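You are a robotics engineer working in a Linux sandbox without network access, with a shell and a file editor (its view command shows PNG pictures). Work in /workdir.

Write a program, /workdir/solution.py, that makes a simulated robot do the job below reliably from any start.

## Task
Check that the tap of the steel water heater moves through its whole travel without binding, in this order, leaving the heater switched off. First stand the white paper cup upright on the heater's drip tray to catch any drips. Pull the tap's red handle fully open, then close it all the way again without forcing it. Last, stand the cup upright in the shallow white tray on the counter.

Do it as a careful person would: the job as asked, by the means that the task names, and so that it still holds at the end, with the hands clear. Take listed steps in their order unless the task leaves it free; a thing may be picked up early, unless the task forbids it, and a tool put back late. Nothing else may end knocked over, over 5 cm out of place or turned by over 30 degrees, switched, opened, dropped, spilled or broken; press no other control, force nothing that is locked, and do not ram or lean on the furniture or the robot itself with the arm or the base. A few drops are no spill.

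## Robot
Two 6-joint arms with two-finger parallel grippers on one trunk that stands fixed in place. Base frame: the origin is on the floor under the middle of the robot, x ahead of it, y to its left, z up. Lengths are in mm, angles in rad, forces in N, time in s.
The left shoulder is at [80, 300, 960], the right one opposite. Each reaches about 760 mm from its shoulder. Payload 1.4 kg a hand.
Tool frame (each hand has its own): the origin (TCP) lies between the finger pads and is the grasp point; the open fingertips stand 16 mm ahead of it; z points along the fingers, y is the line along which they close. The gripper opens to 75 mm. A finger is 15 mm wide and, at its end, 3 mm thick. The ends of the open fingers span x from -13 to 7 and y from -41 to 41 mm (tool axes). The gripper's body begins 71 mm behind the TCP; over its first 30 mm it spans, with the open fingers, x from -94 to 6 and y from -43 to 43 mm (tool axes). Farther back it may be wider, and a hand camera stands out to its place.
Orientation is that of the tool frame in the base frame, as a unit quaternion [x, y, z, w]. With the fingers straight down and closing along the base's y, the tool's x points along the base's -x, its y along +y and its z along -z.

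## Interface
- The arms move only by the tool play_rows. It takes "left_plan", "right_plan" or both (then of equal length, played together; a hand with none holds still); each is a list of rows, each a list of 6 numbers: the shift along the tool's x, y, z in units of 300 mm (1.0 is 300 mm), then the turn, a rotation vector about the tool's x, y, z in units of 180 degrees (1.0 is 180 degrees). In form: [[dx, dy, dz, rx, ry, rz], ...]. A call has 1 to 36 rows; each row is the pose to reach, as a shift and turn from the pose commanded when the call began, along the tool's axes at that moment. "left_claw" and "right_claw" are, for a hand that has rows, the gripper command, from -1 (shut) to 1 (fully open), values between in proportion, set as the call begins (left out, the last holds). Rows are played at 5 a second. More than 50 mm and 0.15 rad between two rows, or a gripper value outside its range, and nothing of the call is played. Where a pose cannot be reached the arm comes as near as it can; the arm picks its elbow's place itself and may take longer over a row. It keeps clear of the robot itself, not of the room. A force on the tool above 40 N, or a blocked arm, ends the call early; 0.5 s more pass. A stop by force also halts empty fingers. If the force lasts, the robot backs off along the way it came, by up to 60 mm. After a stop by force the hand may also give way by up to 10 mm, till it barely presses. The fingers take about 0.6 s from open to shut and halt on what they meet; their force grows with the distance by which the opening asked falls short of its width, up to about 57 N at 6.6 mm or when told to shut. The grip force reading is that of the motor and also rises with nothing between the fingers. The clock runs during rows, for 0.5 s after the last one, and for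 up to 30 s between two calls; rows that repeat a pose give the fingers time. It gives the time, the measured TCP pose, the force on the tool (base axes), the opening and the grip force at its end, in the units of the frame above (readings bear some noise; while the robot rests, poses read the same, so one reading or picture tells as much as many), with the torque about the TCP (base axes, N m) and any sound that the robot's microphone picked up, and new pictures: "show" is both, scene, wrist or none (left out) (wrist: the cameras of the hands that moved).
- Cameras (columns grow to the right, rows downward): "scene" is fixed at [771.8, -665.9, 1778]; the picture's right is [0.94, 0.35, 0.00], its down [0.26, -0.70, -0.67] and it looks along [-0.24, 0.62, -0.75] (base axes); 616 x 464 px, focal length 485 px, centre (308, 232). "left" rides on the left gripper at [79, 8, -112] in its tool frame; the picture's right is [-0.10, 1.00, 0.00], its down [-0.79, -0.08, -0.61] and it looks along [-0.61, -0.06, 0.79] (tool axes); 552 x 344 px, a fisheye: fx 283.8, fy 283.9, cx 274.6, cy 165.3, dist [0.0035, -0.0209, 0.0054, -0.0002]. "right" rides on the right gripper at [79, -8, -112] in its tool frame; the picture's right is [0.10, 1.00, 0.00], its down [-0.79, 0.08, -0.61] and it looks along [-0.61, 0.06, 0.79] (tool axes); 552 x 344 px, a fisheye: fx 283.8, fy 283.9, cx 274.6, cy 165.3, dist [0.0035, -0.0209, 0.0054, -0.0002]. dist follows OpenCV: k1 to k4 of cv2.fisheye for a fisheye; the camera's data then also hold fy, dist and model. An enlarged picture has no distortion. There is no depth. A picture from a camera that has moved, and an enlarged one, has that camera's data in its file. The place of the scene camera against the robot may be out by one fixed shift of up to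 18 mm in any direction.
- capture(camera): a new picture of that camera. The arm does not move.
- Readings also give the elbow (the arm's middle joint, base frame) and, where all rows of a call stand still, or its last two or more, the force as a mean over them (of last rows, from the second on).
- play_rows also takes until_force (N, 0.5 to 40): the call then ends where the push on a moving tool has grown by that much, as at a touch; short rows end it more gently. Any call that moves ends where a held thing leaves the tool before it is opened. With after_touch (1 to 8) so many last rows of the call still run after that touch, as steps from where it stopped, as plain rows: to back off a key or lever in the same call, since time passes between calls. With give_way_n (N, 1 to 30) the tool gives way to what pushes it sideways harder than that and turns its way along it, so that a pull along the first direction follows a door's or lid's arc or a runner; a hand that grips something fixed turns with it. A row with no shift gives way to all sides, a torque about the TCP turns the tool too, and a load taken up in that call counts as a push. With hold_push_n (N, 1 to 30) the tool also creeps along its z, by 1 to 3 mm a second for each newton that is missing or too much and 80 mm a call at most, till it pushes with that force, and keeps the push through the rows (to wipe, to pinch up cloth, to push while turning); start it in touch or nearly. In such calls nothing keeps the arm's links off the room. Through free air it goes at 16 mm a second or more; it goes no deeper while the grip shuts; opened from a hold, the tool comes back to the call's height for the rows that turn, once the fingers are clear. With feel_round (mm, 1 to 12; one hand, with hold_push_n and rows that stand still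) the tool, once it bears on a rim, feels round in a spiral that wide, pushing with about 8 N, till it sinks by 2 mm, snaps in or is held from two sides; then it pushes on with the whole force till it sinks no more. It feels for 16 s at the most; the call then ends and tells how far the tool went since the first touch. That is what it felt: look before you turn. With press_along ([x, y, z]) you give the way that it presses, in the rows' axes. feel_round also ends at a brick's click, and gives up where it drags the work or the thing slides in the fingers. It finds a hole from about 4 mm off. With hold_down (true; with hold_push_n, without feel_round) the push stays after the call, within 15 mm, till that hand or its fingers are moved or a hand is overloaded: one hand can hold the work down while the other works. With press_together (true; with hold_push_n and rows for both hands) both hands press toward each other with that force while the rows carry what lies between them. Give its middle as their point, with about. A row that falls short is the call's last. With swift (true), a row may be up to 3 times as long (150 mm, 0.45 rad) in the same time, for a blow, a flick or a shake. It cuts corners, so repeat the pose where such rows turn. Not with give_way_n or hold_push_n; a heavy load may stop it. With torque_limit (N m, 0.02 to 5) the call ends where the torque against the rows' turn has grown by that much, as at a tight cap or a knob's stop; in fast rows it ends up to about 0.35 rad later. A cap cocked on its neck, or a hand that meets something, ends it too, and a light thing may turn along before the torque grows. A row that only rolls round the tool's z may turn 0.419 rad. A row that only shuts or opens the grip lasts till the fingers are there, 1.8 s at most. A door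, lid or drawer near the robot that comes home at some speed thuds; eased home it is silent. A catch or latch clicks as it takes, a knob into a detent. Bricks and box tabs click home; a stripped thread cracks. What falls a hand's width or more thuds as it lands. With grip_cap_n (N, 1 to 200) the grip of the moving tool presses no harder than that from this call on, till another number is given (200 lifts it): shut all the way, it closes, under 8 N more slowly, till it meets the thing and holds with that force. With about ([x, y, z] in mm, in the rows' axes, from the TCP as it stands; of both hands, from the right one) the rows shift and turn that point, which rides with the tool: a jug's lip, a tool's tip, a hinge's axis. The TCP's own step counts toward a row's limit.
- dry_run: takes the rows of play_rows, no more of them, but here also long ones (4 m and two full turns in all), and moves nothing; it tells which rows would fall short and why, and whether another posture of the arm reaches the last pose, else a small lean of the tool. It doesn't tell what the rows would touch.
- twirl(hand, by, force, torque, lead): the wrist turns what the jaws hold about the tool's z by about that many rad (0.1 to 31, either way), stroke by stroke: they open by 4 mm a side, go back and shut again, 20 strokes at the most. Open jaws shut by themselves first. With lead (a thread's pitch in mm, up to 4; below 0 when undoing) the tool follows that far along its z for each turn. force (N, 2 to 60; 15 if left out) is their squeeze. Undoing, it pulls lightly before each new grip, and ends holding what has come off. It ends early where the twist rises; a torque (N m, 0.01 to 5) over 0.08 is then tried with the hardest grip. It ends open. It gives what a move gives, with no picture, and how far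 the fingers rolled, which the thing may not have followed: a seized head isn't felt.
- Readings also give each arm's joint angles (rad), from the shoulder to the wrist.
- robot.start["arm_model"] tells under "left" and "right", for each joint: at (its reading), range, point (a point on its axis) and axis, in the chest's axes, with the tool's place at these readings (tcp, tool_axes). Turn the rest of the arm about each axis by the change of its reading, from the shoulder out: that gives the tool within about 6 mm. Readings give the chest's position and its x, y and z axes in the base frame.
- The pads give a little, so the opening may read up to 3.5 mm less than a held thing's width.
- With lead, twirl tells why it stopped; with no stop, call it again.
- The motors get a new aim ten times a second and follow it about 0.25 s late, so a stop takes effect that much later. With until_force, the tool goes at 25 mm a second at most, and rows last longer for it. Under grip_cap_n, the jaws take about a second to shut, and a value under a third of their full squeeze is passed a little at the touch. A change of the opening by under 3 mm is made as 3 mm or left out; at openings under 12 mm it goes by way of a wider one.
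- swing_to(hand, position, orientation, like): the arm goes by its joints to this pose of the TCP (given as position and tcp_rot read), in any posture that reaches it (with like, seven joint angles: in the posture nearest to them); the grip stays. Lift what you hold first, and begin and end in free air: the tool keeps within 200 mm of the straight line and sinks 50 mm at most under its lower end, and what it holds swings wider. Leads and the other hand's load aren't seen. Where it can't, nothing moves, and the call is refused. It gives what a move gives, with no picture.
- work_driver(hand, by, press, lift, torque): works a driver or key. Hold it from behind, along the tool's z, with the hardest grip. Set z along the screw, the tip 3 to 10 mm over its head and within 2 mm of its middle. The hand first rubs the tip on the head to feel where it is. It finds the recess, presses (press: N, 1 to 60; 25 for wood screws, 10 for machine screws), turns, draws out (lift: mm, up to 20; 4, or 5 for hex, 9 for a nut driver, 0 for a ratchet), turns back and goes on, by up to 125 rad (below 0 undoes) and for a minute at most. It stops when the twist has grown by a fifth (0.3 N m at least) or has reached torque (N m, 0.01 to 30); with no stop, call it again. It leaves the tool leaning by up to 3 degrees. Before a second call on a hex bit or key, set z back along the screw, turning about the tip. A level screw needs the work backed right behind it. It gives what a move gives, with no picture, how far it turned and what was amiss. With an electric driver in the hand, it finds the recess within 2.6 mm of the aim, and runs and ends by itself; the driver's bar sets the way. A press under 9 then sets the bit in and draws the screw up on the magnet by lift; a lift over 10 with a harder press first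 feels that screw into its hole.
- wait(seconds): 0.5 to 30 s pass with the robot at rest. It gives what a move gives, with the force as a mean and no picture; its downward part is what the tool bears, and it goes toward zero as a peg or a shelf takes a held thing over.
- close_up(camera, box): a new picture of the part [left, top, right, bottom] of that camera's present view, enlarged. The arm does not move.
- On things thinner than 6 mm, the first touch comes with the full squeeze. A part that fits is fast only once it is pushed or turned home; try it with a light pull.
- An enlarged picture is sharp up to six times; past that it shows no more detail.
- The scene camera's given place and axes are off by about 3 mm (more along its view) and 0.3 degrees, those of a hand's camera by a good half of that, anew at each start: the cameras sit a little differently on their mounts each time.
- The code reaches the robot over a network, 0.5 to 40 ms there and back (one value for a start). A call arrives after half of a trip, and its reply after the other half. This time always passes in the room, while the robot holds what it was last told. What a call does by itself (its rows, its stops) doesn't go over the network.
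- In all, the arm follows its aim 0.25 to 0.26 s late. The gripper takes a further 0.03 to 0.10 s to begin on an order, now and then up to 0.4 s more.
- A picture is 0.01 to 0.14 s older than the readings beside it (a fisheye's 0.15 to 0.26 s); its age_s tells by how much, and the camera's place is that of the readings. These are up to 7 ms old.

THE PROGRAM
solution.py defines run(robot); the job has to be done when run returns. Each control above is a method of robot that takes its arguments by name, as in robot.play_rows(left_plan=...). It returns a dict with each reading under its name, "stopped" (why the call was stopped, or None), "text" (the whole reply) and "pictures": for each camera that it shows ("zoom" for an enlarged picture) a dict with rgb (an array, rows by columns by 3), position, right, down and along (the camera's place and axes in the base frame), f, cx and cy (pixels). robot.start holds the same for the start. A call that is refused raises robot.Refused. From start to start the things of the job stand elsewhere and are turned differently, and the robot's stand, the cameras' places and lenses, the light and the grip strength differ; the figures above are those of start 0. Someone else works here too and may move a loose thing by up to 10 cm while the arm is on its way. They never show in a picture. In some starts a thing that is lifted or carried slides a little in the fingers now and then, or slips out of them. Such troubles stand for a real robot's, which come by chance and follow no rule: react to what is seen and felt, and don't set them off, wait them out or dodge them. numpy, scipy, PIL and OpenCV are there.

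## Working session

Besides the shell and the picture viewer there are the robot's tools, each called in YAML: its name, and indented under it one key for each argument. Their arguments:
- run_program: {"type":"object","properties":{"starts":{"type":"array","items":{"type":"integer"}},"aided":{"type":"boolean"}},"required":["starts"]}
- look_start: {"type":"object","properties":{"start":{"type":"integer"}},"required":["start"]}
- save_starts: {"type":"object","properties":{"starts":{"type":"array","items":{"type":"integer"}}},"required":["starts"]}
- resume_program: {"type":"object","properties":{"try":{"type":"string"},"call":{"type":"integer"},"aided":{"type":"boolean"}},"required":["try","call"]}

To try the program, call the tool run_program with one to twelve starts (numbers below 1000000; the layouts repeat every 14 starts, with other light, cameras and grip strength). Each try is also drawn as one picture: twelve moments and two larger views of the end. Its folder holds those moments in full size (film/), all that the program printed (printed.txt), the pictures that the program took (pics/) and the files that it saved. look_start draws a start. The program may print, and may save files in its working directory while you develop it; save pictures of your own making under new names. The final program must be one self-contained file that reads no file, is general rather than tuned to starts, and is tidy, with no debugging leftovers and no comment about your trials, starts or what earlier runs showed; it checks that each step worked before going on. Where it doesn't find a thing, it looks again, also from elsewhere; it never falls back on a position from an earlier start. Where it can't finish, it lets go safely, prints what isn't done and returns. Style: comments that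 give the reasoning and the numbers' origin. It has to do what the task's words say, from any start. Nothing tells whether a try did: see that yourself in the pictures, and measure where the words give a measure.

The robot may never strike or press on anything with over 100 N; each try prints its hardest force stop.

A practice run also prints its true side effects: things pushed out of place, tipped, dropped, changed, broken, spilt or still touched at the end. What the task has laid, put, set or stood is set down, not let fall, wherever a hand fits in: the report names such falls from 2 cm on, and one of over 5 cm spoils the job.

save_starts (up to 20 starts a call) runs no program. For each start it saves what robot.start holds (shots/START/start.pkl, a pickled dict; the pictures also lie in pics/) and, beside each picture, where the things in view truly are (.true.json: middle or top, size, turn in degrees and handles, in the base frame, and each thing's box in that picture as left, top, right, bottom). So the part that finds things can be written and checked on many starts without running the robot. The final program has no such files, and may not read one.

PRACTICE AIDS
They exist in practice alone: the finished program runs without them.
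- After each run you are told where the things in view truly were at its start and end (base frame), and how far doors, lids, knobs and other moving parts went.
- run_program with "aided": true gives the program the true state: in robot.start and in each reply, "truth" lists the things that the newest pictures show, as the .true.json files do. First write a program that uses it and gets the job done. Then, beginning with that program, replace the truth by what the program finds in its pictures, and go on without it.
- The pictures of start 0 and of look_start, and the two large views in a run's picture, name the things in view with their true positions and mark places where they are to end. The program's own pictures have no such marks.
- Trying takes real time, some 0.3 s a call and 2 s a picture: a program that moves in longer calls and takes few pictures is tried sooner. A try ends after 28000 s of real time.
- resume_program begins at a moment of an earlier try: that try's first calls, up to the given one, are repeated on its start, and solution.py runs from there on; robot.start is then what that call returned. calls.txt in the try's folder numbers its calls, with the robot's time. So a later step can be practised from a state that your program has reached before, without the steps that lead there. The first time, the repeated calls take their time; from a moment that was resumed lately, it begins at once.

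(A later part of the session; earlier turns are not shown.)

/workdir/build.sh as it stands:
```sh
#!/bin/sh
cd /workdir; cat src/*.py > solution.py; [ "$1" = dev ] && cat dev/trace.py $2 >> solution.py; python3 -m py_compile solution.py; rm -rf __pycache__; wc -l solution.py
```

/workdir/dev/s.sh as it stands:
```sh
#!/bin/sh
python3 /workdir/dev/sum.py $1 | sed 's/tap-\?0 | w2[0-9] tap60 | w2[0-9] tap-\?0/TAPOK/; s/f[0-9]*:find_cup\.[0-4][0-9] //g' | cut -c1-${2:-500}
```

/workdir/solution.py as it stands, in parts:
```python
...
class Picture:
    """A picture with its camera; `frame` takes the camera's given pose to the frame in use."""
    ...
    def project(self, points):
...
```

run_program:
  starts: [59,60,61,62,63,64,65,66,68,69,70,71]

```text
start 59: the program ran to its end; ended at 249 s after 172 calls; force stops 0; side effects: none; picture: runs/018_start59/film.png
truly, at the start (base frame, mm): paper cup middle [694.0, 245.0, 913.0], turned -99.0 degrees; hot water drip tray top [660.0, 70.0, 884.0], turned -90.0 degrees; hot water tap middle [700.0, 70.0, 1182.0], turned to 0.0 degrees (shut 0.0, open 60.0); tasting tray top [615.0, -333.0, 864.0], turned 20.0 degrees; tasting tray middle [615.0, -333.0, 875.0], turned 20.0 degrees; sauce cupboard door middle [479.0, -201.0, 471.0], turned to 0.0 degrees (shut 0.0, open 105.0); tasting bowl middle [629.0, 244.0, 515.0], turned -88.0 degrees
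truly, at the end (base frame, mm): paper cup middle [630.0, -337.0, 917.0], turned -160.0 degrees; hot water drip tray top [660.0, 70.0, 884.0], turned -90.0 degrees; hot water tap middle [700.0, 70.0, 1182.0], turned to -0.0 degrees (shut 0.0, open 60.0); tasting tray top [615.0, -333.0, 864.0], turned 20.0 degrees; tasting tray middle [615.0, -333.0, 875.0], turned 20.0 degrees; sauce cupboard door middle [479.0, -201.0, 471.0], turned to 0.0 degrees (shut 0.0, open 105.0); tasting bowl middle [629.0, 244.0, 515.0], turned -88.0 degrees
truly, parts that move: hot water tap turns from 0 (shut) to 60 (open) degrees: 0 at the start, 0 to 60 on the way, -0 at the end; sauce cupboard door turns from 0 (shut) to 105 (open) degrees: 0 at the start, 0 to 0 on the way, 0 at the end; instant water heater power switch turns from 0 (shut) to 90 (open) degrees: 0 at the start, 0 to 0 on the way, 0 at the end; soy sauce pump plunger slides from 0 (shut) to 13 (open) mm: -0 at the start, -0 to -0 on the way, -0 at the end; dial turns from 0 (shut) to 355 (open) degrees: 0 at the start, 0 to 0 on the way, 0 at the end; noodle boiler left basket lift slides from 0 (shut) to 165 (open) mm: 0 at the start, 0 to 0 on the way, 0 at the end
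Done: the tap moved through its whole travel and is shut again.

start 60: the program ran to its end; ended at 364 s after 224 calls; force stops 0; side effects: none; picture: runs/018_start60/film.png
truly, at the start (base frame, mm): paper cup middle [794.0, 363.0, 913.0], turned -97.0 degrees; hot water drip tray top [660.0, 20.0, 884.0], turned -90.0 degrees; hot water tap middle [700.0, 20.0, 1182.0], turned to 0.0 degrees (shut 0.0, open 60.0); tasting tray top [768.0, -323.0, 864.0], turned -16.0 degrees; tasting tray middle [768.0, -323.0, 875.0], turned -16.0 degrees; soy sauce pump plunger middle [696.0, 540.0, 1064.0], slid to -0.0 (shut 0.0, open 13.0); sauce cupboard door middle [479.0, -251.0, 471.0], turned to 0.0 degrees (shut 0.0, open 105.0); sauce dish middle [590.0, 700.0, 874.0], turned 180.0 degrees; tasting bowl middle [628.0, 397.0, 515.0], turned -87.0 degrees
truly, at the end (base frame, mm): paper cup middle [721.0, -317.0, 917.0], turned -158.0 degrees; hot water drip tray top [660.0, 20.0, 884.0], turned -90.0 degrees; hot water tap middle [700.0, 20.0, 1182.0], turned to -0.0 degrees (shut 0.0, open 60.0); tasting tray top [768.0, -323.0, 864.0], turned -16.0 degrees; tasting tray middle [768.0, -323.0, 875.0], turned -16.0 degrees; soy sauce pump plunger middle [696.0, 540.0, 1064.0], slid to -0.0 (shut 0.0, open 13.0); sauce cupboard door middle [479.0, -251.0, 471.0], turned to 0.0 degrees (shut 0.0, open 105.0); sauce dish middle [590.0, 700.0, 874.0], turned 180.0 degrees; tasting bowl middle [628.0, 397.0, 515.0], turned -87.0 degrees
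truly, parts that move: hot water tap turns from 0 (shut) to 60 (open) degrees: 0 at the start, 0 to 60 on the way, -0 at the end; soy sauce pump plunger slides from 0 (shut) to 13 (open) mm: -0 at the start, -0 to -0 on the way, -0 at the end; sauce cupboard door turns from 0 (shut) to 105 (open) degrees: 0 at the start, 0 to 0 on the way, 0 at the end; instant water heater power switch turns from 0 (shut) to 90 (open) degrees: 0 at the start, 0 to 0 on the way, 0 at the end; dial turns from 0 (shut) to 355 (open) degrees: 0 at the start, 0 to 0 on the way, 0 at the end
Setback: the left arm stopped: stopped in row 5 (left hand): the held thing left the tool; the commanded pose is now the measured one
Setback: the left arm stopped: stopped in row 6 (left hand): the held thing left the tool; the commanded pose is now the measured one
Done: the tap moved through its whole travel and is shut again.

start 61: the program ran to its end; ended at 266 s after 173 calls; force stops 0; side effects: none; picture: runs/018_start61/film.png
truly, at the start (base frame, mm): paper cup middle [499.0, 247.0, 913.0], turned -3.0 degrees; hot water drip tray top [660.0, 70.0, 884.0], turned -90.0 degrees; hot water tap middle [700.0, 70.0, 1182.0], turned to 0.0 degrees (shut 0.0, open 60.0); tasting tray top [636.0, -301.0, 864.0], turned 86.0 degrees; tasting tray middle [636.0, -301.0, 875.0], turned 86.0 degrees; sauce cupboard door middle [479.0, -201.0, 471.0], turned to 0.0 degrees (shut 0.0, open 105.0)
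truly, at the end (base frame, mm): paper cup middle [602.0, -226.0, 917.0], turned -23.0 degrees; hot water drip tray top [660.0, 70.0, 884.0], turned -90.0 degrees; hot water tap middle [700.0, 70.0, 1182.0], turned to 0.0 degrees (shut 0.0, open 60.0); tasting tray top [636.0, -301.0, 864.0], turned 86.0 degrees; tasting tray middle [636.0, -301.0, 875.0], turned 86.0 degrees; sauce cupboard door middle [479.0, -201.0, 471.0], turned to 0.0 degrees (shut 0.0, open 105.0)
truly, parts that move: hot water tap turns from 0 (shut) to 60 (open) degrees: 0 at the start, 0 to 60 on the way, 0 at the end; sauce cupboard door turns from 0 (shut) to 105 (open) degrees: 0 at the start, 0 to 0 on the way, 0 at the end; instant water heater power switch turns from 0 (shut) to 90 (open) degrees: 0 at the start, 0 to 0 on the way, 0 at the end; soy sauce pump plunger slides from 0 (shut) to 13 (open) mm: -0 at the start, -0 to -0 on the way, -0 at the end; dial turns from 0 (shut) to 355 (open) degrees: 0 at the start, 0 to 0 on the way, 0 at the end
Done: the tap moved through its whole travel and is shut again.

start 62: the program ran to its end; ended at 242 s after 158 calls; force stops 0; side effects: none; picture: runs/018_start62/film.png
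truly, at the start (base frame, mm): paper cup middle [555.0, 431.0, 913.0], turned 14.0 degrees; hot water drip tray top [660.0, 70.0, 884.0], turned -90.0 degrees; hot water tap middle [700.0, 70.0, 1182.0], turned to 0.0 degrees (shut 0.0, open 60.0); tasting tray top [597.0, -230.0, 864.0], turned -11.0 degrees; tasting tray middle [597.0, -230.0, 875.0], turned -11.0 degrees; sauce dish middle [590.0, 750.0, 874.0], turned 180.0 degrees; sauce cupboard door middle [479.0, -201.0, 471.0], turned to 0.0 degrees (shut 0.0, open 105.0); soy sauce pump plunger middle [696.0, 590.0, 1064.0], slid to -0.0 (shut 0.0, open 13.0)
truly, at the end (base frame, mm): paper cup middle [528.0, -182.0, 917.0], turned -41.0 degrees; hot water drip tray top [660.0, 70.0, 884.0], turned -90.0 degrees; hot water tap middle [700.0, 70.0, 1182.0], turned to -0.0 degrees (shut 0.0, open 60.0); tasting tray top [597.0, -230.0, 864.0], turned -11.0 degrees; tasting tray middle [597.0, -230.0, 875.0], turned -11.0 degrees; sauce dish middle [590.0, 750.0, 874.0], turned 180.0 degrees; noodle boiler power switch middle [487.0, -685.0, 920.0], turned to 0.0 degrees (shut 0.0, open 90.0); sauce cupboard door middle [479.0, -201.0, 471.0], turned to 0.0 degrees (shut 0.0, open 105.0); soy sauce pump plunger middle [696.0, 590.0, 1064.0], slid to -0.0 (shut 0.0, open 13.0)
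truly, parts that move: hot water tap turns from 0 (shut) to 60 (open) degrees: 0 at the start, 0 to 60 on the way, -0 at the end; sauce cupboard door turns from 0 (shut) to 105 (open) degrees: 0 at the start, 0 to 0 on the way, 0 at the end; soy sauce pump plunger slides from 0 (shut) to 13 (open) mm: -0 at the start, -0 to -0 on the way, -0 at the end; instant water heater power switch turns from 0 (shut) to 90 (open) degrees: 0 at the start, 0 to 0 on the way, 0 at the end; dial turns from 0 (shut) to 355 (open) degrees: 0 at the start, 0 to 0 on the way, 0 at the end; noodle boiler power switch turns from 0 (shut) to 90 (open) degrees: 0 at the start, 0 to 0 on the way, 0 at the end
Done: the tap moved through its whole travel and is shut again.

start 63: the program ran to its end; ended at 244 s after 157 calls; force stops 0; side effects: none; picture: runs/018_start63/film.png
truly, at the start (base frame, mm): paper cup middle [548.0, 358.0, 913.0], turned 168.0 degrees; hot water drip tray top [660.0, 120.0, 884.0], turned -90.0 degrees; hot water tap middle [700.0, 120.0, 1182.0], turned to 0.0 degrees (shut 0.0, open 60.0); tasting tray top [582.0, -242.0, 864.0], turned -37.0 degrees; tasting tray middle [582.0, -242.0, 875.0], turned -37.0 degrees; sauce dish middle [590.0, 800.0, 874.0], turned 180.0 degrees; noodle boiler power switch middle [487.0, -635.0, 920.0], turned to 0.0 degrees (shut 0.0, open 90.0)
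truly, at the end (base frame, mm): paper cup middle [556.0, -180.0, 917.0], turned 142.0 degrees; hot water drip tray top [660.0, 120.0, 884.0], turned -90.0 degrees; hot water tap middle [700.0, 120.0, 1182.0], turned to -0.0 degrees (shut 0.0, open 60.0); tasting tray middle [582.0, -242.0, 875.0], turned -37.0 degrees; noodle boiler power switch middle [487.0, -635.0, 920.0], turned to 0.0 degrees (shut 0.0, open 90.0); sauce dish middle [590.0, 800.0, 874.0], turned 180.0 degrees
truly, parts that move: hot water tap turns from 0 (shut) to 60 (open) degrees: 0 at the start, 0 to 60 on the way, -0 at the end; noodle boiler power switch turns from 0 (shut) to 90 (open) degrees: 0 at the start, 0 to 0 on the way, 0 at the end; instant water heater power switch turns from 0 (shut) to 90 (open) degrees: 0 at the start, 0 to 0 on the way, 0 at the end; soy sauce pump plunger slides from 0 (shut) to 13 (open) mm: -0 at the start, -0 to -0 on the way, -0 at the end; dial turns from 0 (shut) to 355 (open) degrees: 0 at the start, 0 to 0 on the way, 0 at the end
Done: the tap moved through its whole travel and is shut again.

start 64: the program ran to its end; ended at 279 s after 185 calls; force stops 0; side effects: none; picture: runs/018_start64/film.png
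truly, at the start (base frame, mm): paper cup middle [778.0, 360.0, 913.0], turned -147.0 degrees; hot water drip tray top [710.0, 120.0, 884.0], turned -90.0 degrees; hot water tap middle [750.0, 120.0, 1182.0], turned to 0.0 degrees (shut 0.0, open 60.0); tasting tray top [642.0, -258.0, 864.0], turned 167.0 degrees; tasting tray middle [642.0, -258.0, 875.0], turned 167.0 degrees; noodle boiler power switch middle [537.0, -635.0, 920.0], turned to 0.0 degrees (shut 0.0, open 90.0)
truly, at the end (base frame, mm): paper cup middle [577.0, -205.0, 917.0], turned -172.0 degrees; hot water drip tray top [710.0, 120.0, 884.0], turned -90.0 degrees; hot water tap middle [750.0, 120.0, 1182.0], turned to -0.0 degrees (shut 0.0, open 60.0); tasting tray top [642.0, -258.0, 864.0], turned 167.0 degrees; tasting tray middle [642.0, -258.0, 875.0], turned 167.0 degrees; noodle boiler power switch middle [537.0, -635.0, 920.0], turned to 0.0 degrees (shut 0.0, open 90.0)
truly, parts that move: hot water tap turns from 0 (shut) to 60 (open) degrees: 0 at the start, 0 to 60 on the way, -0 at the end; noodle boiler power switch turns from 0 (shut) to 90 (open) degrees: 0 at the start, 0 to 0 on the way, 0 at the end; instant water heater power switch turns from 0 (shut) to 90 (open) degrees: 0 at the start, 0 to 0 on the way, 0 at the end; soy sauce pump plunger slides from 0 (shut) to 13 (open) mm: -0 at the start, -0 to -0 on the way, -0 at the end; dial turns from 0 (shut) to 355 (open) degrees: 0 at the start, 0 to 0 on the way, 0 at the end
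Done: the tap moved through its whole travel and is shut again.

start 65: the program ran to its end; ended at 249 s after 165 calls; force stops 0; side effects: none; picture: runs/018_start65/film.png
truly, at the start (base frame, mm): paper cup middle [544.0, 350.0, 913.0], turned -103.0 degrees; hot water drip tray top [660.0, 20.0, 884.0], turned -90.0 degrees; hot water tap middle [700.0, 20.0, 1182.0], turned to 0.0 degrees (shut 0.0, open 60.0); tasting tray top [712.0, -336.0, 864.0], turned -8.0 degrees; sauce dish middle [590.0, 700.0, 874.0], turned 180.0 degrees; tasting tray middle [712.0, -336.0, 875.0], turned -8.0 degrees; soy sauce pump plunger middle [696.0, 540.0, 1064.0], slid to -0.0 (shut 0.0, open 13.0); sauce dish middle [710.0, 700.0, 874.0], turned 180.0 degrees; sauce cupboard door middle [479.0, -251.0, 471.0], turned to 0.0 degrees (shut 0.0, open 105.0)
truly, at the end (base frame, mm): paper cup middle [703.0, -334.0, 917.0], turned -159.0 degrees; hot water drip tray top [660.0, 20.0, 884.0], turned -90.0 degrees; hot water tap middle [700.0, 20.0, 1182.0], turned to 0.0 degrees (shut 0.0, open 60.0); tasting tray top [712.0, -336.0, 864.0], turned -8.0 degrees; sauce dish middle [590.0, 700.0, 874.0], turned 180.0 degrees; tasting tray middle [712.0, -336.0, 875.0], turned -8.0 degrees; soy sauce pump plunger middle [696.0, 540.0, 1064.0], slid to -0.0 (shut 0.0, open 13.0); sauce dish middle [710.0, 700.0, 874.0], turned 180.0 degrees; sauce cupboard door middle [479.0, -251.0, 471.0], turned to 0.0 degrees (shut 0.0, open 105.0)
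truly, parts that move: hot water tap turns from 0 (shut) to 60 (open) degrees: 0 at the start, 0 to 60 on the way, 0 at the end; soy sauce pump plunger slides from 0 (shut) to 13 (open) mm: -0 at the start, -0 to -0 on the way, -0 at the end; sauce cupboard door turns from 0 (shut) to 105 (open) degrees: 0 at the start, 0 to 0 on the way, 0 at the end; instant water heater power switch turns from 0 (shut) to 90 (open) degrees: 0 at the start, 0 to 0 on the way, 0 at the end; dial turns from 0 (shut) to 355 (open) degrees: 0 at the start, 0 to 0 on the way, 0 at the end
Done: the tap moved through its whole travel and is shut again.

start 66: the program ran to its end; ended at 234 s after 160 calls; force stops 0; side effects: none; picture: runs/018_start66/film.png
truly, at the start (base frame, mm): paper cup middle [710.0, 297.0, 913.0], turned 42.0 degrees; hot water drip tray top [660.0, 70.0, 884.0], turned -90.0 degrees; hot water tap middle [700.0, 70.0, 1182.0], turned to 0.0 degrees (shut 0.0, open 60.0); tasting tray top [696.0, -280.0, 864.0], turned 100.0 degrees; tasting tray middle [696.0, -280.0, 875.0], turned 100.0 degrees; sauce cupboard door middle [479.0, -201.0, 471.0], turned to 0.0 degrees (shut 0.0, open 105.0); tasting bowl middle [629.0, 244.0, 515.0], turned -88.0 degrees
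truly, at the end (base frame, mm): paper cup middle [703.0, -261.0, 917.0], turned 3.0 degrees; hot water drip tray top [660.0, 70.0, 884.0], turned -90.0 degrees; hot water tap middle [700.0, 70.0, 1182.0], turned to -0.0 degrees (shut 0.0, open 60.0); tasting tray top [696.0, -280.0, 864.0], turned 100.0 degrees; tasting tray middle [696.0, -280.0, 875.0], turned 100.0 degrees; sauce cupboard door middle [479.0, -201.0, 471.0], turned to 0.0 degrees (shut 0.0, open 105.0)
truly, parts that move: hot water tap turns from 0 (shut) to 60 (open) degrees: 0 at the start, 0 to 60 on the way, -0 at the end; sauce cupboard door turns from 0 (shut) to 105 (open) degrees: 0 at the start, 0 to 0 on the way, 0 at the end; instant water heater power switch turns from 0 (shut) to 90 (open) degrees: 0 at the start, 0 to 0 on the way, 0 at the end; soy sauce pump plunger slides from 0 (shut) to 13 (open) mm: -0 at the start, -0 to -0 on the way, -0 at the end; dial turns from 0 (shut) to 355 (open) degrees: 0 at the start, 0 to 0 on the way, 0 at the end
Done: the tap moved through its whole travel and is shut again.

start 68: the program ran to its end; ended at 247 s after 159 calls; force stops 0; side effects: none; picture: runs/018_start68/film.png
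truly, at the start (base frame, mm): paper cup middle [562.0, 523.0, 913.0], turned -41.0 degrees; hot water drip tray top [660.0, 120.0, 884.0], turned -90.0 degrees; hot water tap middle [700.0, 120.0, 1182.0], turned to 0.0 degrees (shut 0.0, open 60.0); tasting tray top [659.0, -221.0, 864.0], turned -75.0 degrees; tasting tray middle [659.0, -221.0, 875.0], turned -75.0 degrees; noodle boiler power switch middle [487.0, -635.0, 920.0], turned to 0.0 degrees (shut 0.0, open 90.0); sauce dish middle [590.0, 800.0, 874.0], turned 180.0 degrees; sauce cupboard door middle [479.0, -151.0, 471.0], turned to 0.0 degrees (shut 0.0, open 105.0)
truly, at the end (base frame, mm): paper cup middle [605.0, -159.0, 917.0], turned -78.0 degrees; hot water drip tray top [660.0, 120.0, 884.0], turned -90.0 degrees; hot water tap middle [700.0, 120.0, 1182.0], turned to 0.0 degrees (shut 0.0, open 60.0); tasting tray middle [659.0, -221.0, 875.0], turned -75.0 degrees; noodle boiler power switch middle [487.0, -635.0, 920.0], turned to 0.0 degrees (shut 0.0, open 90.0); sauce dish middle [590.0, 800.0, 874.0], turned 180.0 degrees; sauce cupboard door middle [479.0, -151.0, 471.0], turned to 0.0 degrees (shut 0.0, open 105.0)
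truly, parts that move: hot water tap turns from 0 (shut) to 60 (open) degrees: 0 at the start, 0 to 60 on the way, 0 at the end; noodle boiler power switch turns from 0 (shut) to 90 (open) degrees: 0 at the start, 0 to 0 on the way, 0 at the end; sauce cupboard door turns from 0 (shut) to 105 (open) degrees: 0 at the start, 0 to 0 on the way, 0 at the end; instant water heater power switch turns from 0 (shut) to 90 (open) degrees: 0 at the start, 0 to 0 on the way, 0 at the end; soy sauce pump plunger slides from 0 (shut) to 13 (open) mm: -0 at the start, -0 to -0 on the way, -0 at the end; dial turns from 0 (shut) to 355 (open) degrees: 0 at the start, 0 to 0 on the way, 0 at the end
Done: the tap moved through its whole travel and is shut again.

start 69: the program ran to its end; ended at 373 s after 235 calls; force stops 0; side effects: none; picture: runs/018_start69/film.png
truly, at the start (base frame, mm): paper cup middle [676.0, 505.0, 913.0], turned -41.0 degrees; hot water drip tray top [660.0, 120.0, 884.0], turned -90.0 degrees; hot water tap middle [700.0, 120.0, 1182.0], turned to 0.0 degrees (shut 0.0, open 60.0); tasting tray top [701.0, -302.0, 864.0], turned -161.0 degrees; tasting tray middle [701.0, -302.0, 875.0], turned -161.0 degrees; sauce dish middle [590.0, 800.0, 874.0], turned 180.0 degrees; soy sauce pump plunger middle [696.0, 640.0, 1064.0], slid to -0.0 (shut 0.0, open 13.0); sauce cupboard door middle [479.0, -151.0, 471.0], turned to 0.0 degrees (shut 0.0, open 105.0)
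truly, at the end (base frame, mm): paper cup middle [715.0, -309.0, 917.0], turned -178.0 degrees; hot water drip tray top [660.0, 120.0, 884.0], turned -90.0 degrees; hot water tap middle [700.0, 120.0, 1182.0], turned to -0.0 degrees (shut 0.0, open 60.0); tasting tray top [701.0, -302.0, 864.0], turned -161.0 degrees; tasting tray middle [701.0, -302.0, 875.0], turned -161.0 degrees; sauce dish middle [590.0, 800.0, 874.0], turned 180.0 degrees; soy sauce pump plunger middle [696.0, 640.0, 1064.0], slid to -0.0 (shut 0.0, open 13.0); sauce cupboard door middle [479.0, -151.0, 471.0], turned to 0.0 degrees (shut 0.0, open 105.0)
truly, parts that move: hot water tap turns from 0 (shut) to 60 (open) degrees: 0 at the start, 0 to 60 on the way, -0 at the end; soy sauce pump plunger slides from 0 (shut) to 13 (open) mm: -0 at the start, -0 to -0 on the way, -0 at the end; sauce cupboard door turns from 0 (shut) to 105 (open) degrees: 0 at the start, 0 to 0 on the way, 0 at the end; instant water heater power switch turns from 0 (shut) to 90 (open) degrees: 0 at the start, 0 to 0 on the way, 0 at the end; dial turns from 0 (shut) to 355 (open) degrees: 0 at the start, 0 to 0 on the way, 0 at the end; noodle boiler power switch turns from 0 (shut) to 90 (open) degrees: 0 at the start, 0 to 0 on the way, 0 at the end; noodle boiler left basket lift slides from 0 (shut) to 165 (open) mm: 0 at the start, 0 to 0 on the way, 0 at the end
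Setback: the fingers missed the cup's wall
Done: the tap moved through its whole travel and is shut again.

start 70: the program ran to its end; ended at 249 s after 164 calls; force stops 0; side effects: none; picture: runs/018_start70/film.png
truly, at the start (base frame, mm): paper cup middle [511.0, 311.0, 913.0], turned 160.0 degrees; hot water drip tray top [660.0, 20.0, 884.0], turned -90.0 degrees; hot water tap middle [700.0, 20.0, 1182.0], turned to 0.0 degrees (shut 0.0, open 60.0); tasting tray top [603.0, -277.0, 864.0], turned 30.0 degrees; tasting tray middle [603.0, -277.0, 875.0], turned 30.0 degrees
truly, at the end (base frame, mm): paper cup middle [622.0, -280.0, 917.0], turned 133.0 degrees; hot water drip tray top [660.0, 20.0, 884.0], turned -90.0 degrees; hot water tap middle [700.0, 20.0, 1182.0], turned to -0.0 degrees (shut 0.0, open 60.0); tasting tray middle [603.0, -277.0, 875.0], turned 30.0 degrees
truly, parts that move: hot water tap turns from 0 (shut) to 60 (open) degrees: 0 at the start, 0 to 60 on the way, -0 at the end; instant water heater power switch turns from 0 (shut) to 90 (open) degrees: 0 at the start, 0 to 0 on the way, 0 at the end; soy sauce pump plunger slides from 0 (shut) to 13 (open) mm: -0 at the start, -0 to -0 on the way, -0 at the end; dial turns from 0 (shut) to 355 (open) degrees: 0 at the start, 0 to 0 on the way, 0 at the end
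Done: the tap moved through its whole travel and is shut again.

start 71: the program ran to its end; ended at 355 s after 236 calls; force stops 0; side effects: none; picture: runs/018_start71/film.png
truly, at the start (base frame, mm): paper cup middle [550.0, 425.0, 913.0], turned -106.0 degrees; hot water drip tray top [660.0, 70.0, 884.0], turned -90.0 degrees; hot water tap middle [700.0, 70.0, 1182.0], turned to 0.0 degrees (shut 0.0, open 60.0); tasting tray top [688.0, -267.0, 864.0], turned 145.0 degrees; tasting tray middle [688.0, -267.0, 875.0], turned 145.0 degrees; sauce dish middle [590.0, 750.0, 874.0], turned 180.0 degrees; soy sauce pump plunger middle [696.0, 590.0, 1064.0], slid to -0.0 (shut 0.0, open 13.0); sauce cupboard door middle [479.0, -201.0, 471.0], turned to 0.0 degrees (shut 0.0, open 105.0); sauce dish middle [710.0, 750.0, 874.0], turned 180.0 degrees
truly, at the end (base frame, mm): paper cup middle [691.0, -255.0, 917.0], turned -145.0 degrees; hot water drip tray top [660.0, 70.0, 884.0], turned -90.0 degrees; hot water tap middle [700.0, 70.0, 1182.0], turned to -0.0 degrees (shut 0.0, open 60.0); tasting tray middle [688.0, -267.0, 875.0], turned 145.0 degrees; sauce dish middle [590.0, 750.0, 874.0], turned 180.0 degrees; soy sauce pump plunger middle [696.0, 590.0, 1064.0], slid to -0.0 (shut 0.0, open 13.0); sauce cupboard door middle [479.0, -201.0, 471.0], turned to 0.0 degrees (shut 0.0, open 105.0); sauce dish middle [710.0, 750.0, 874.0], turned 180.0 degrees
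truly, parts that move: hot water tap turns from 0 (shut) to 60 (open) degrees: 0 at the start, 0 to 60 on the way, -0 at the end; soy sauce pump plunger slides from 0 (shut) to 13 (open) mm: -0 at the start, -0 to -0 on the way, -0 at the end; sauce cupboard door turns from 0 (shut) to 105 (open) degrees: 0 at the start, 0 to 0 on the way, 0 at the end; instant water heater power switch turns from 0 (shut) to 90 (open) degrees: 0 at the start, 0 to 0 on the way, 0 at the end; dial turns from 0 (shut) to 355 (open) degrees: 0 at the start, 0 to 0 on the way, 0 at the end
Setback: the left arm stopped: out of reach
Setback: the left arm stopped: out of reach
Done: the tap moved through its whole travel and is shut again.
```

```bash
cd /workdir; cp solution.py dev/solution_018.py; ls runs/018_start60 runs/018_start60/film | head -30 | tr '\n' ' '; for s in 60 69 71; do echo; echo == $s; grep -v "play_rows$" runs/018_start$s/calls.txt | awk '{printf "%s:%s:%s ", $1,$2,substr($4,1,3)}'; done
```

```text
runs/018_start60: calls.txt film film.png pics printed.txt solution.py  runs/018_start60/film: 00_0s.png 01_13s.png 02_41s.png 03_64s.png 04_88s.png 05_113s.png 06_144s.png 07_182s.png 08_229s.png 09_287s.png 10_335s.png 11_364s.png 
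== 60
1:0.0:cap 2:2.1:clo 3:2.5:cap 4:3.0:clo 7:9.2:clo 9:13.1:clo 12:17.5:clo 20:32.2:clo 27:46.2:clo 30:52.9:cap 31:53.4:clo 34:59.9:clo 36:64.2:clo 39:70.8:clo 48:86.3:clo 59:106.5:clo 62:113.0:cap 63:113.5:clo 66:120.1:clo 68:123.6:clo 71:130.5:clo 79:144.1:clo 90:160.2:clo 106:183.9:clo 107:184.9:clo 110:189.0:clo 113:194.2:clo 137:233.7:clo 138:233.8:clo 141:237.8:clo 144:243.0:clo 170:281.0:clo 173:287.4:cap 174:287.9:clo 175:288.0:cap 176:290.4:clo 179:297.2:clo 181:299.8:clo 184:304.3:clo 193:319.2:clo 203:335.5:cap 204:335.9:clo 205:336.1:clo 221:361.3:cap 222:361.8:clo 223:361.9:cap 224:364.1:clo 
== 69
1:0.1:cap 2:2.1:clo 3:2.5:cap 4:3.0:clo 7:9.6:clo 9:13.5:clo 12:18.2:clo 20:32.0:clo 32:50.3:clo 48:76.0:clo 49:77.0:clo 52:81.2:clo 55:86.3:clo 79:120.0:clo 80:120.1:clo 83:123.9:clo 86:128.6:clo 109:163.2:clo 112:170.4:cap 113:170.9:clo 114:171.1:cap 115:173.4:clo 118:180.4:clo 120:182.9:clo 123:187.6:clo 138:216.9:cap 139:217.4:clo 140:217.6:cap 141:219.8:clo 144:227.7:clo 146:230.2:clo 149:236.7:clo 157:250.8:clo 164:261.3:clo 180:287.8:cap 181:288.3:clo 182:288.4:cap 183:290.6:clo 186:298.1:clo 188:300.6:clo 191:307.9:clo 201:324.0:clo 213:343.1:cap 214:343.5:clo 215:343.7:clo 232:370.1:cap 233:370.6:clo 234:370.7:cap 235:372.9:clo 
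== 71
1:0.0:cap 2:2.0:clo 3:2.4:cap 4:2.9:clo 7:9.9:clo 9:13.6:clo 12:18.0:clo 19:29.9:clo 29:45.2:clo 42:64.2:swi 45:68.1:clo 48:72.6:clo 50:75.0:clo 53:81.8:clo 61:95.3:clo 66:102.1:clo 80:122.6:swi 83:127.1:clo 86:131.6:clo 88:134.0:clo 91:140.8:clo 99:154.1:clo 103:159.4:clo 120:184.2:clo 121:185.1:clo 124:189.2:clo 127:194.4:clo 152:230.1:clo 153:230.2:clo 156:234.1:clo 159:239.2:clo 181:271.4:clo 184:278.6:cap 185:279.0:clo 186:279.1:cap 187:281.5:clo 190:288.2:clo 192:290.6:clo 195:295.1:clo 205:311.8:clo 214:325.6:cap 215:326.0:clo 216:326.2:clo 233:352.3:cap 234:352.8:clo 235:352.9:cap 236:355.2:clo 
```

View /workdir/runs/018_start60/film.png

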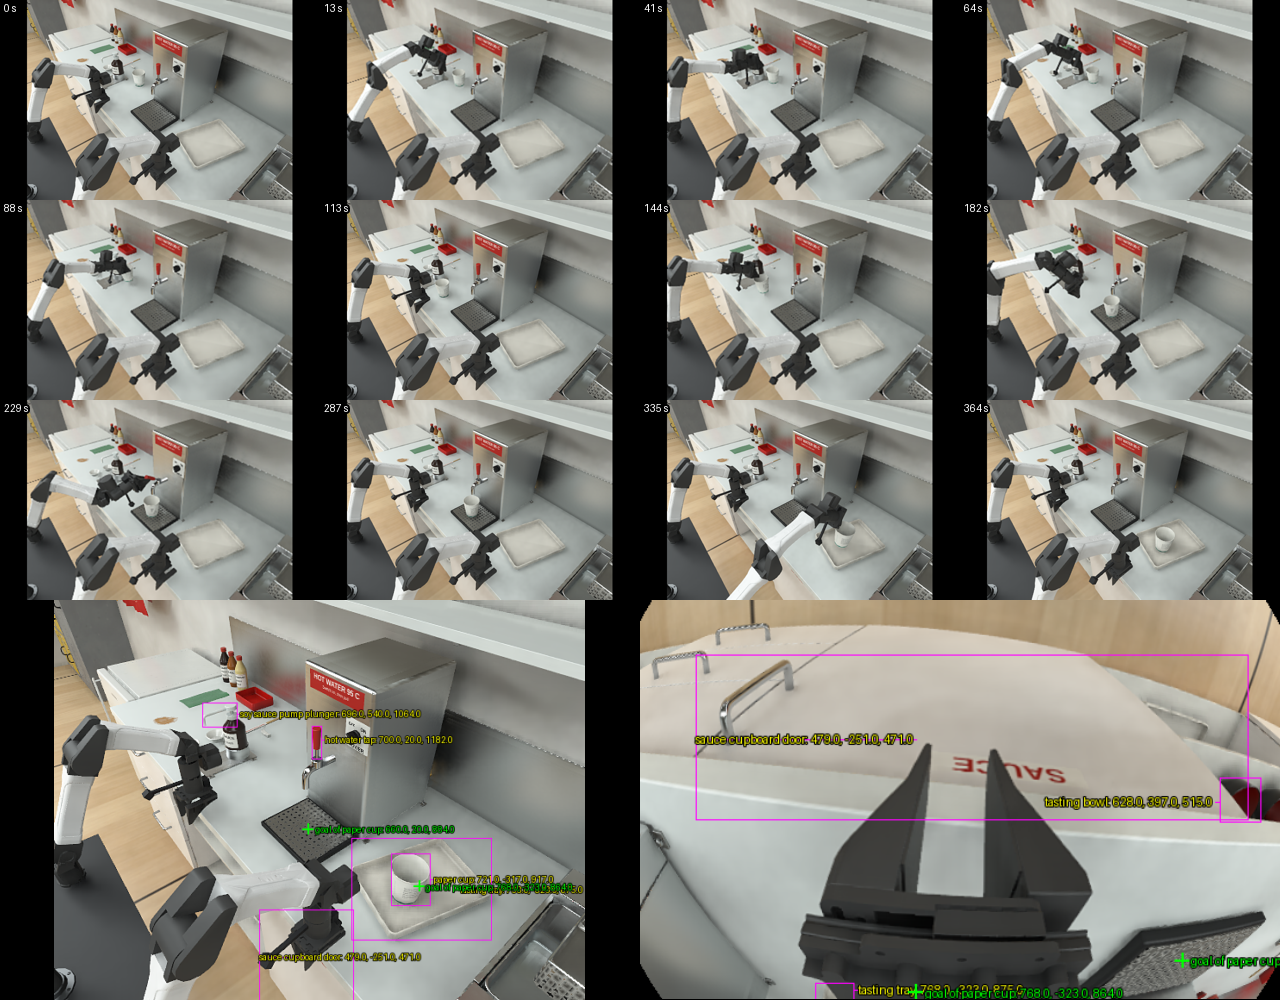

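View /workdir/runs/018_start69/film.png

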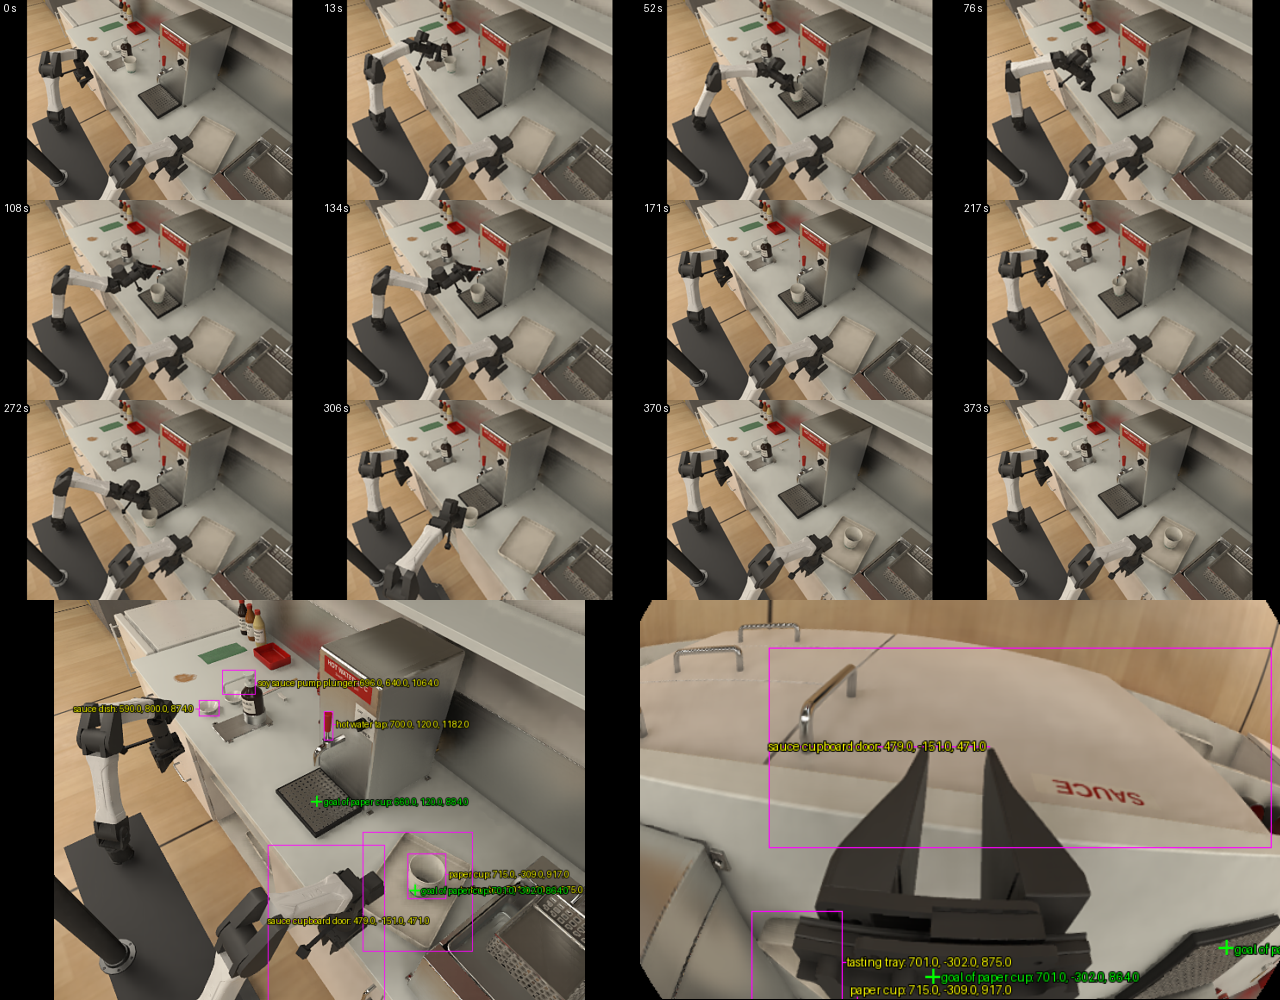

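```bash
cd /workdir && ./build.sh dev
```

```text
1400 solution.py
```

run_program:
  starts: [60,69,71]
  aided: true

```text
start 60: the program ran to its end; ended at 271 s after 171 calls; force stops 0; side effects: none; picture: runs/019_start60/film.png
truly, at the start (base frame, mm): paper cup middle [794.0, 363.0, 913.0], turned -97.0 degrees; hot water drip tray top [660.0, 20.0, 884.0], turned -90.0 degrees; hot water tap middle [700.0, 20.0, 1182.0], turned to 0.0 degrees (shut 0.0, open 60.0); tasting tray top [768.0, -323.0, 864.0], turned -16.0 degrees; tasting tray middle [768.0, -323.0, 875.0], turned -16.0 degrees; soy sauce pump plunger middle [696.0, 540.0, 1064.0], slid to -0.0 (shut 0.0, open 13.0); sauce cupboard door middle [479.0, -251.0, 471.0], turned to 0.0 degrees (shut 0.0, open 105.0); sauce dish middle [590.0, 700.0, 874.0], turned 180.0 degrees; tasting bowl middle [628.0, 397.0, 515.0], turned -87.0 degrees
truly, at the end (base frame, mm): paper cup middle [724.0, -314.0, 917.0], turned -143.0 degrees; hot water drip tray top [660.0, 20.0, 884.0], turned -90.0 degrees; hot water tap middle [700.0, 20.0, 1182.0], turned to -0.0 degrees (shut 0.0, open 60.0); tasting tray top [768.0, -323.0, 864.0], turned -16.0 degrees; tasting tray middle [768.0, -323.0, 875.0], turned -16.0 degrees; soy sauce pump plunger middle [696.0, 540.0, 1064.0], slid to -0.0 (shut 0.0, open 13.0); sauce cupboard door middle [479.0, -251.0, 471.0], turned to 0.0 degrees (shut 0.0, open 105.0); sauce dish middle [590.0, 700.0, 874.0], turned 180.0 degrees; tasting bowl middle [628.0, 397.0, 515.0], turned -87.0 degrees
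truly, parts that move: hot water tap turns from 0 (shut) to 60 (open) degrees: 0 at the start, 0 to 60 on the way, -0 at the end; soy sauce pump plunger slides from 0 (shut) to 13 (open) mm: -0 at the start, -0 to -0 on the way, -0 at the end; sauce cupboard door turns from 0 (shut) to 105 (open) degrees: 0 at the start, 0 to 0 on the way, 0 at the end; instant water heater power switch turns from 0 (shut) to 90 (open) degrees: 0 at the start, 0 to 0 on the way, 0 at the end; dial turns from 0 (shut) to 355 (open) degrees: 0 at the start, 0 to 0 on the way, 0 at the end
Done: the tap moved through its whole travel and is shut again.

start 69: the program ran to its end; ended at 252 s after 165 calls; force stops 0; side effects: none; picture: runs/019_start69/film.png
truly, at the start (base frame, mm): paper cup middle [676.0, 505.0, 913.0], turned -41.0 degrees; hot water drip tray top [660.0, 120.0, 884.0], turned -90.0 degrees; hot water tap middle [700.0, 120.0, 1182.0], turned to 0.0 degrees (shut 0.0, open 60.0); tasting tray top [701.0, -302.0, 864.0], turned -161.0 degrees; tasting tray middle [701.0, -302.0, 875.0], turned -161.0 degrees; sauce dish middle [590.0, 800.0, 874.0], turned 180.0 degrees; soy sauce pump plunger middle [696.0, 640.0, 1064.0], slid to -0.0 (shut 0.0, open 13.0); sauce cupboard door middle [479.0, -151.0, 471.0], turned to 0.0 degrees (shut 0.0, open 105.0)
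truly, at the end (base frame, mm): paper cup middle [710.0, -302.0, 917.0], turned -136.0 degrees; hot water drip tray top [660.0, 120.0, 884.0], turned -90.0 degrees; hot water tap middle [700.0, 120.0, 1182.0], turned to -0.0 degrees (shut 0.0, open 60.0); tasting tray middle [701.0, -302.0, 875.0], turned -161.0 degrees; sauce dish middle [590.0, 800.0, 874.0], turned 180.0 degrees; soy sauce pump plunger middle [696.0, 640.0, 1064.0], slid to -0.0 (shut 0.0, open 13.0); sauce cupboard door middle [479.0, -151.0, 471.0], turned to 0.0 degrees (shut 0.0, open 105.0)
truly, parts that move: hot water tap turns from 0 (shut) to 60 (open) degrees: 0 at the start, 0 to 60 on the way, -0 at the end; soy sauce pump plunger slides from 0 (shut) to 13 (open) mm: -0 at the start, -0 to -0 on the way, -0 at the end; sauce cupboard door turns from 0 (shut) to 105 (open) degrees: 0 at the start, 0 to 0 on the way, 0 at the end; instant water heater power switch turns from 0 (shut) to 90 (open) degrees: 0 at the start, 0 to 0 on the way, 0 at the end; dial turns from 0 (shut) to 355 (open) degrees: 0 at the start, 0 to 0 on the way, 0 at the end; noodle boiler power switch turns from 0 (shut) to 90 (open) degrees: 0 at the start, 0 to 0 on the way, 0 at the end; noodle boiler left basket lift slides from 0 (shut) to 165 (open) mm: 0 at the start, 0 to 0 on the way, 0 at the end
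Done: the tap moved through its whole travel and is shut again.

start 71: the program ran to its end; ended at 323 s after 203 calls; force stops 0; side effects: none; picture: runs/019_start71/film.png
truly, at the start (base frame, mm): paper cup middle [550.0, 425.0, 913.0], turned -106.0 degrees; hot water drip tray top [660.0, 70.0, 884.0], turned -90.0 degrees; hot water tap middle [700.0, 70.0, 1182.0], turned to 0.0 degrees (shut 0.0, open 60.0); tasting tray top [688.0, -267.0, 864.0], turned 145.0 degrees; tasting tray middle [688.0, -267.0, 875.0], turned 145.0 degrees; sauce dish middle [590.0, 750.0, 874.0], turned 180.0 degrees; soy sauce pump plunger middle [696.0, 590.0, 1064.0], slid to -0.0 (shut 0.0, open 13.0); sauce cupboard door middle [479.0, -201.0, 471.0], turned to 0.0 degrees (shut 0.0, open 105.0); sauce dish middle [710.0, 750.0, 874.0], turned 180.0 degrees
truly, at the end (base frame, mm): paper cup middle [695.0, -258.0, 917.0], turned -158.0 degrees; hot water drip tray top [660.0, 70.0, 884.0], turned -90.0 degrees; hot water tap middle [700.0, 70.0, 1182.0], turned to 0.0 degrees (shut 0.0, open 60.0); tasting tray top [688.0, -267.0, 864.0], turned 145.0 degrees; tasting tray middle [688.0, -267.0, 875.0], turned 145.0 degrees; sauce dish middle [590.0, 750.0, 874.0], turned 180.0 degrees; soy sauce pump plunger middle [696.0, 590.0, 1064.0], slid to -0.0 (shut 0.0, open 13.0); sauce cupboard door middle [479.0, -201.0, 471.0], turned to 0.0 degrees (shut 0.0, open 105.0); sauce dish middle [710.0, 750.0, 874.0], turned 180.0 degrees
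truly, parts that move: hot water tap turns from 0 (shut) to 60 (open) degrees: 0 at the start, 0 to 60 on the way, 0 at the end; soy sauce pump plunger slides from 0 (shut) to 13 (open) mm: -0 at the start, -0 to -0 on the way, -0 at the end; sauce cupboard door turns from 0 (shut) to 105 (open) degrees: 0 at the start, 0 to 0 on the way, 0 at the end; instant water heater power switch turns from 0 (shut) to 90 (open) degrees: 0 at the start, 0 to 0 on the way, 0 at the end; dial turns from 0 (shut) to 355 (open) degrees: 0 at the start, 0 to 0 on the way, 0 at the end
Setback: the cup is not to be seen
Setback: the left arm stopped: stopped in row 6 (left hand): the held thing left the tool; the commanded pose is now the measured one
Done: the tap moved through its whole travel and is shut again.
```

```bash
cd /workdir && dev/s.sh 019 600; python3 dev/err.py 019; cat dev/err.py; grep -B9 -A3 "SETBACK _p" runs/019_start71/log.txt | cut -c1-150; ls runs/018_start69/pics | grep png | tr '\n' ' '
```

```text
60: 268s | L p20 w9.0 mv5 z26..67 t8 w8.6 put(-42,9) d1 t0 TAPOK | R p27 w8.2 mv6 f31:sight_grip.57 z15..54 t10 w6.2 put(24,-334) d0 t0
69: 248s | L p30 w7.6 mv1 z16..43 t8 w7.0 put(-41,0) d4 t0 TAPOK | R p21 w8.1 mv2 z19..59 t7 w8.1 put(9,-419) d3 t0
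71: 320s MOVED96@pick<move f07:sight_cup.24 **sight_cup<pick<move the cup is not to be seen** | L p30 w7.5 mv5 **_p<settle<carry the left arm stopped: stopped in row 6 (left hand): the held thing left the tool; the ** !#40 stopped in row 6 (left hand): the held thing left the tool; the comman | L p30 w6.2 mv3 z14..54 t7 w4.7 put(-46,10) d0 t0 TAPOK | R p21 w8.2 mv2 z18..44 t10 w6.1 put(-5,-328) d0 t0
60 look(5,5,8) pre(6,0,3) put(-6,-1,-10) look(0,-4,3) pre(-2,-5,2) put(-7,-5,-4)
69 look(-3,7,1) pre(-9,-4,1) put(-6,-1,0) look(5,1,0) pre(-2,-4,4) put(-4,-5,-4)
71 look(-5,4,0) look(-4,4,0) pre(-3,1,-2) look(-1,3,0) pre(-3,1,-2) put(-3,-2,2)
import re,glob,sys,numpy as np
for d in sorted(sum((glob.glob('/workdir/runs/%s*'%a) for a in sys.argv[1:]),[])):
    L=open(d+'/log.txt').read().split('\n');m=re.search(r'\[\[([\d.]+), ([-\d.]+)',L[0]);P=np.array([float(m[1]),float(m[2]),860-52.5]);o=[];cup=None
    for i,l in enumerate(L):
        m=re.search(r'CUP\[(.*?)\] t(\d+)',l)
        if m: cup=np.array(m[1].split(),float)-P
        if 'FIT cup' in l and cup is not None and float(re.search(r' (\d\.\d\d) \[',l)[1])>.55:
            v=[np.array(x.split(),float) for x in re.findall(r'\[(.*?)\]',l)];e=v[0]-cup;e[:2]-=52*np.radians(v[1]);w=l.split()[3]
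            k={'sight_cup<move':'look','sight_cup<pick<move':'pre','sight_grip<set_down<move':'put'}.get(w)
            if k: o.append('%s(%d,%d,%d)'%(k,*np.round(e)))
    print(d.split('start')[-1],' '.join(o[:6]))
#31 54s l settle<ease<pick h[-142 302 119] y9 p27 lag[0 1 6][-0 -1 -0] F[-1 -0 2] w30.0 g0
#32 55s l settle<ease<pick h[-143 302 101] y9 p29 lag[-1 1 2][-0 -0 -0] F[-3 -0 0] w30.0 g0
#33 56s l settle<ease<pick h[-141 302 98] y9 p30 lag[-1 1 1][-0 -0 -0] F[-4 0 -0] w30.0 g0
#34 60s l set_jaws<pick<move h[-141 302 99] y8 p30 lag[-1 1 2][-0 -0 -0] F[-3 -1 0] w7.5 g9 CUP[568 334 913] t1 z-1
#35 62s l settle<pick<move h[-143 302 126] y9 p27 lag[1 2 -4][-0 1 -0] F[2 -0 0] w7.5 g9 CUP[569 336 940] t4 z24
  f15 FIT cup_model sight_grip<carry<move 0.75 [-142.9  263.1  133.9] axis [-5.3  0.5] turn [-1.1 -5.2 12.1] 0.3s
#37 64s l settle<carry<move h[-136 252 125] y5 p27 lag[-3 1 -1][-0 0 -0] F[-5 0 -1] w7.5 g9 CUP[573 287 938] t4 z22
#38 66s l settle<carry<move h[-134 252 136] y5 p28 lag[-1 1 -11][-0 1 0] F[-1 1 -2] w7.5 g9 CUP[574 287 948] t3 z33
#39 67s l settle<carry<move h[-135 252 147] y5 p27 lag[0 1 -10][-0 1 0] F[0 0 -1] w7.5 g9 CUP[574 287 959] t4 z43
  SETBACK _p<settle<carry the left arm stopped: stopped in row 6 (left hand): the held thing left the tool; the commanded pose is now the measured one
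#40 69s l settle<carry<move h[-123 203 157] y2 p26 lag[0 0 0][0 0 0] F[-0 0 -0] w0.0 g0 CUP[592 295 913] t0 z0 stopped in row 6 (left hand): the held 
#41 70s l recover h[-123 203 157] y2 p26 lag[0 0 -0][0 0 0] F[-0 -0 1] w0.0 g0
#42 71s l set_jaws<recover h[-123 203 157] y2 p26 lag[0 -0 -0][0 0 0] F[-1 1 -0] w26.0 g0
000_left.png 000_right.png 000_scene.png 001_scene.png 002_zoom.png 003_scene.png 004_zoom.png 008_zoom.png 011_zoom.png 014_zoom.png 024_zoom.png 039_zoom.png 060_zoom.png 061_zoom.png 065_zoom.png 069_zoom.png 099_zoom.png 100_zoom.png 103_zoom.png 107_zoom.png 134_zoom.png 138_scene.png 139_zoom.png 140_scene.png 141_zoom.png 145_zoom.png 147_zoom.png 150_zoom.png 168_scene.png 169_zoom.png 170_scene.png 171_zoom.png 174_zoom.png 177_zoom.png 180_zoom.png 189_zoom.png 197_zoom.png 215_scene.png 216_zoom.png 217_scene.png 218_zoom.png 221_zoom.png 223_zoom.png 227_zoom.png 238_zoom.png 251_scene.png 252_zoom.png 253_zoom.png 271_scene.png 272_zoom.png 273_scene.png 274_zoom.png 
```

```bash
cd /workdir && sed -n '123,138p' runs/018_start69/calls.txt | tr '\n' ';'; cat src/*.py > solution.py; cat >> solution.py <<'EOF'

def run(robot):
    np.set_printoptions(precision=1,suppress=True)
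    r=robot.capture(camera='scene')
    print([ (t['centre'],t['tilt']) for t in r['truth'] if t['name']=='paper cup'])
    p=Picture(r['pictures']['scene']);m=p.project(np.array([640,130,990.]))
    robot.close_up(camera='scene',box=[int(m[0]-52),int(m[1]-39),int(m[0]+52),int(m[1]+39)])
    r=robot.capture(camera='right')
    r=robot.wait(seconds=0.5)
    print({k:r[k] for k in ('right_position','right_tcp_rot','right_joint angles','right_ft_force','right_grip_width')})
    r=robot.play_rows(right_plan=[[0]*6]*8,right_claw=-1,grip_cap_n=10,show='wrist');print(r['right_grip_width'],[ (t['centre'],t['tilt']) for t in r['truth'] if t['name']=='paper cup'])
EOF
```

```text
123 187.6 s close_up;124 190.6 s play_rows;125 191.7 s play_rows;126 192.8 s play_rows;127 194.4 s play_rows;128 195.9 s play_rows;129 197.1 s play_rows;130 198.6 s play_rows;131 199.8 s play_rows;132 203.7 s play_rows;133 205.1 s play_rows;134 206.4 s play_rows;135 210.2 s play_rows;136 214.3 s play_rows;137 216.9 s play_rows;138 216.9 s capture;
```

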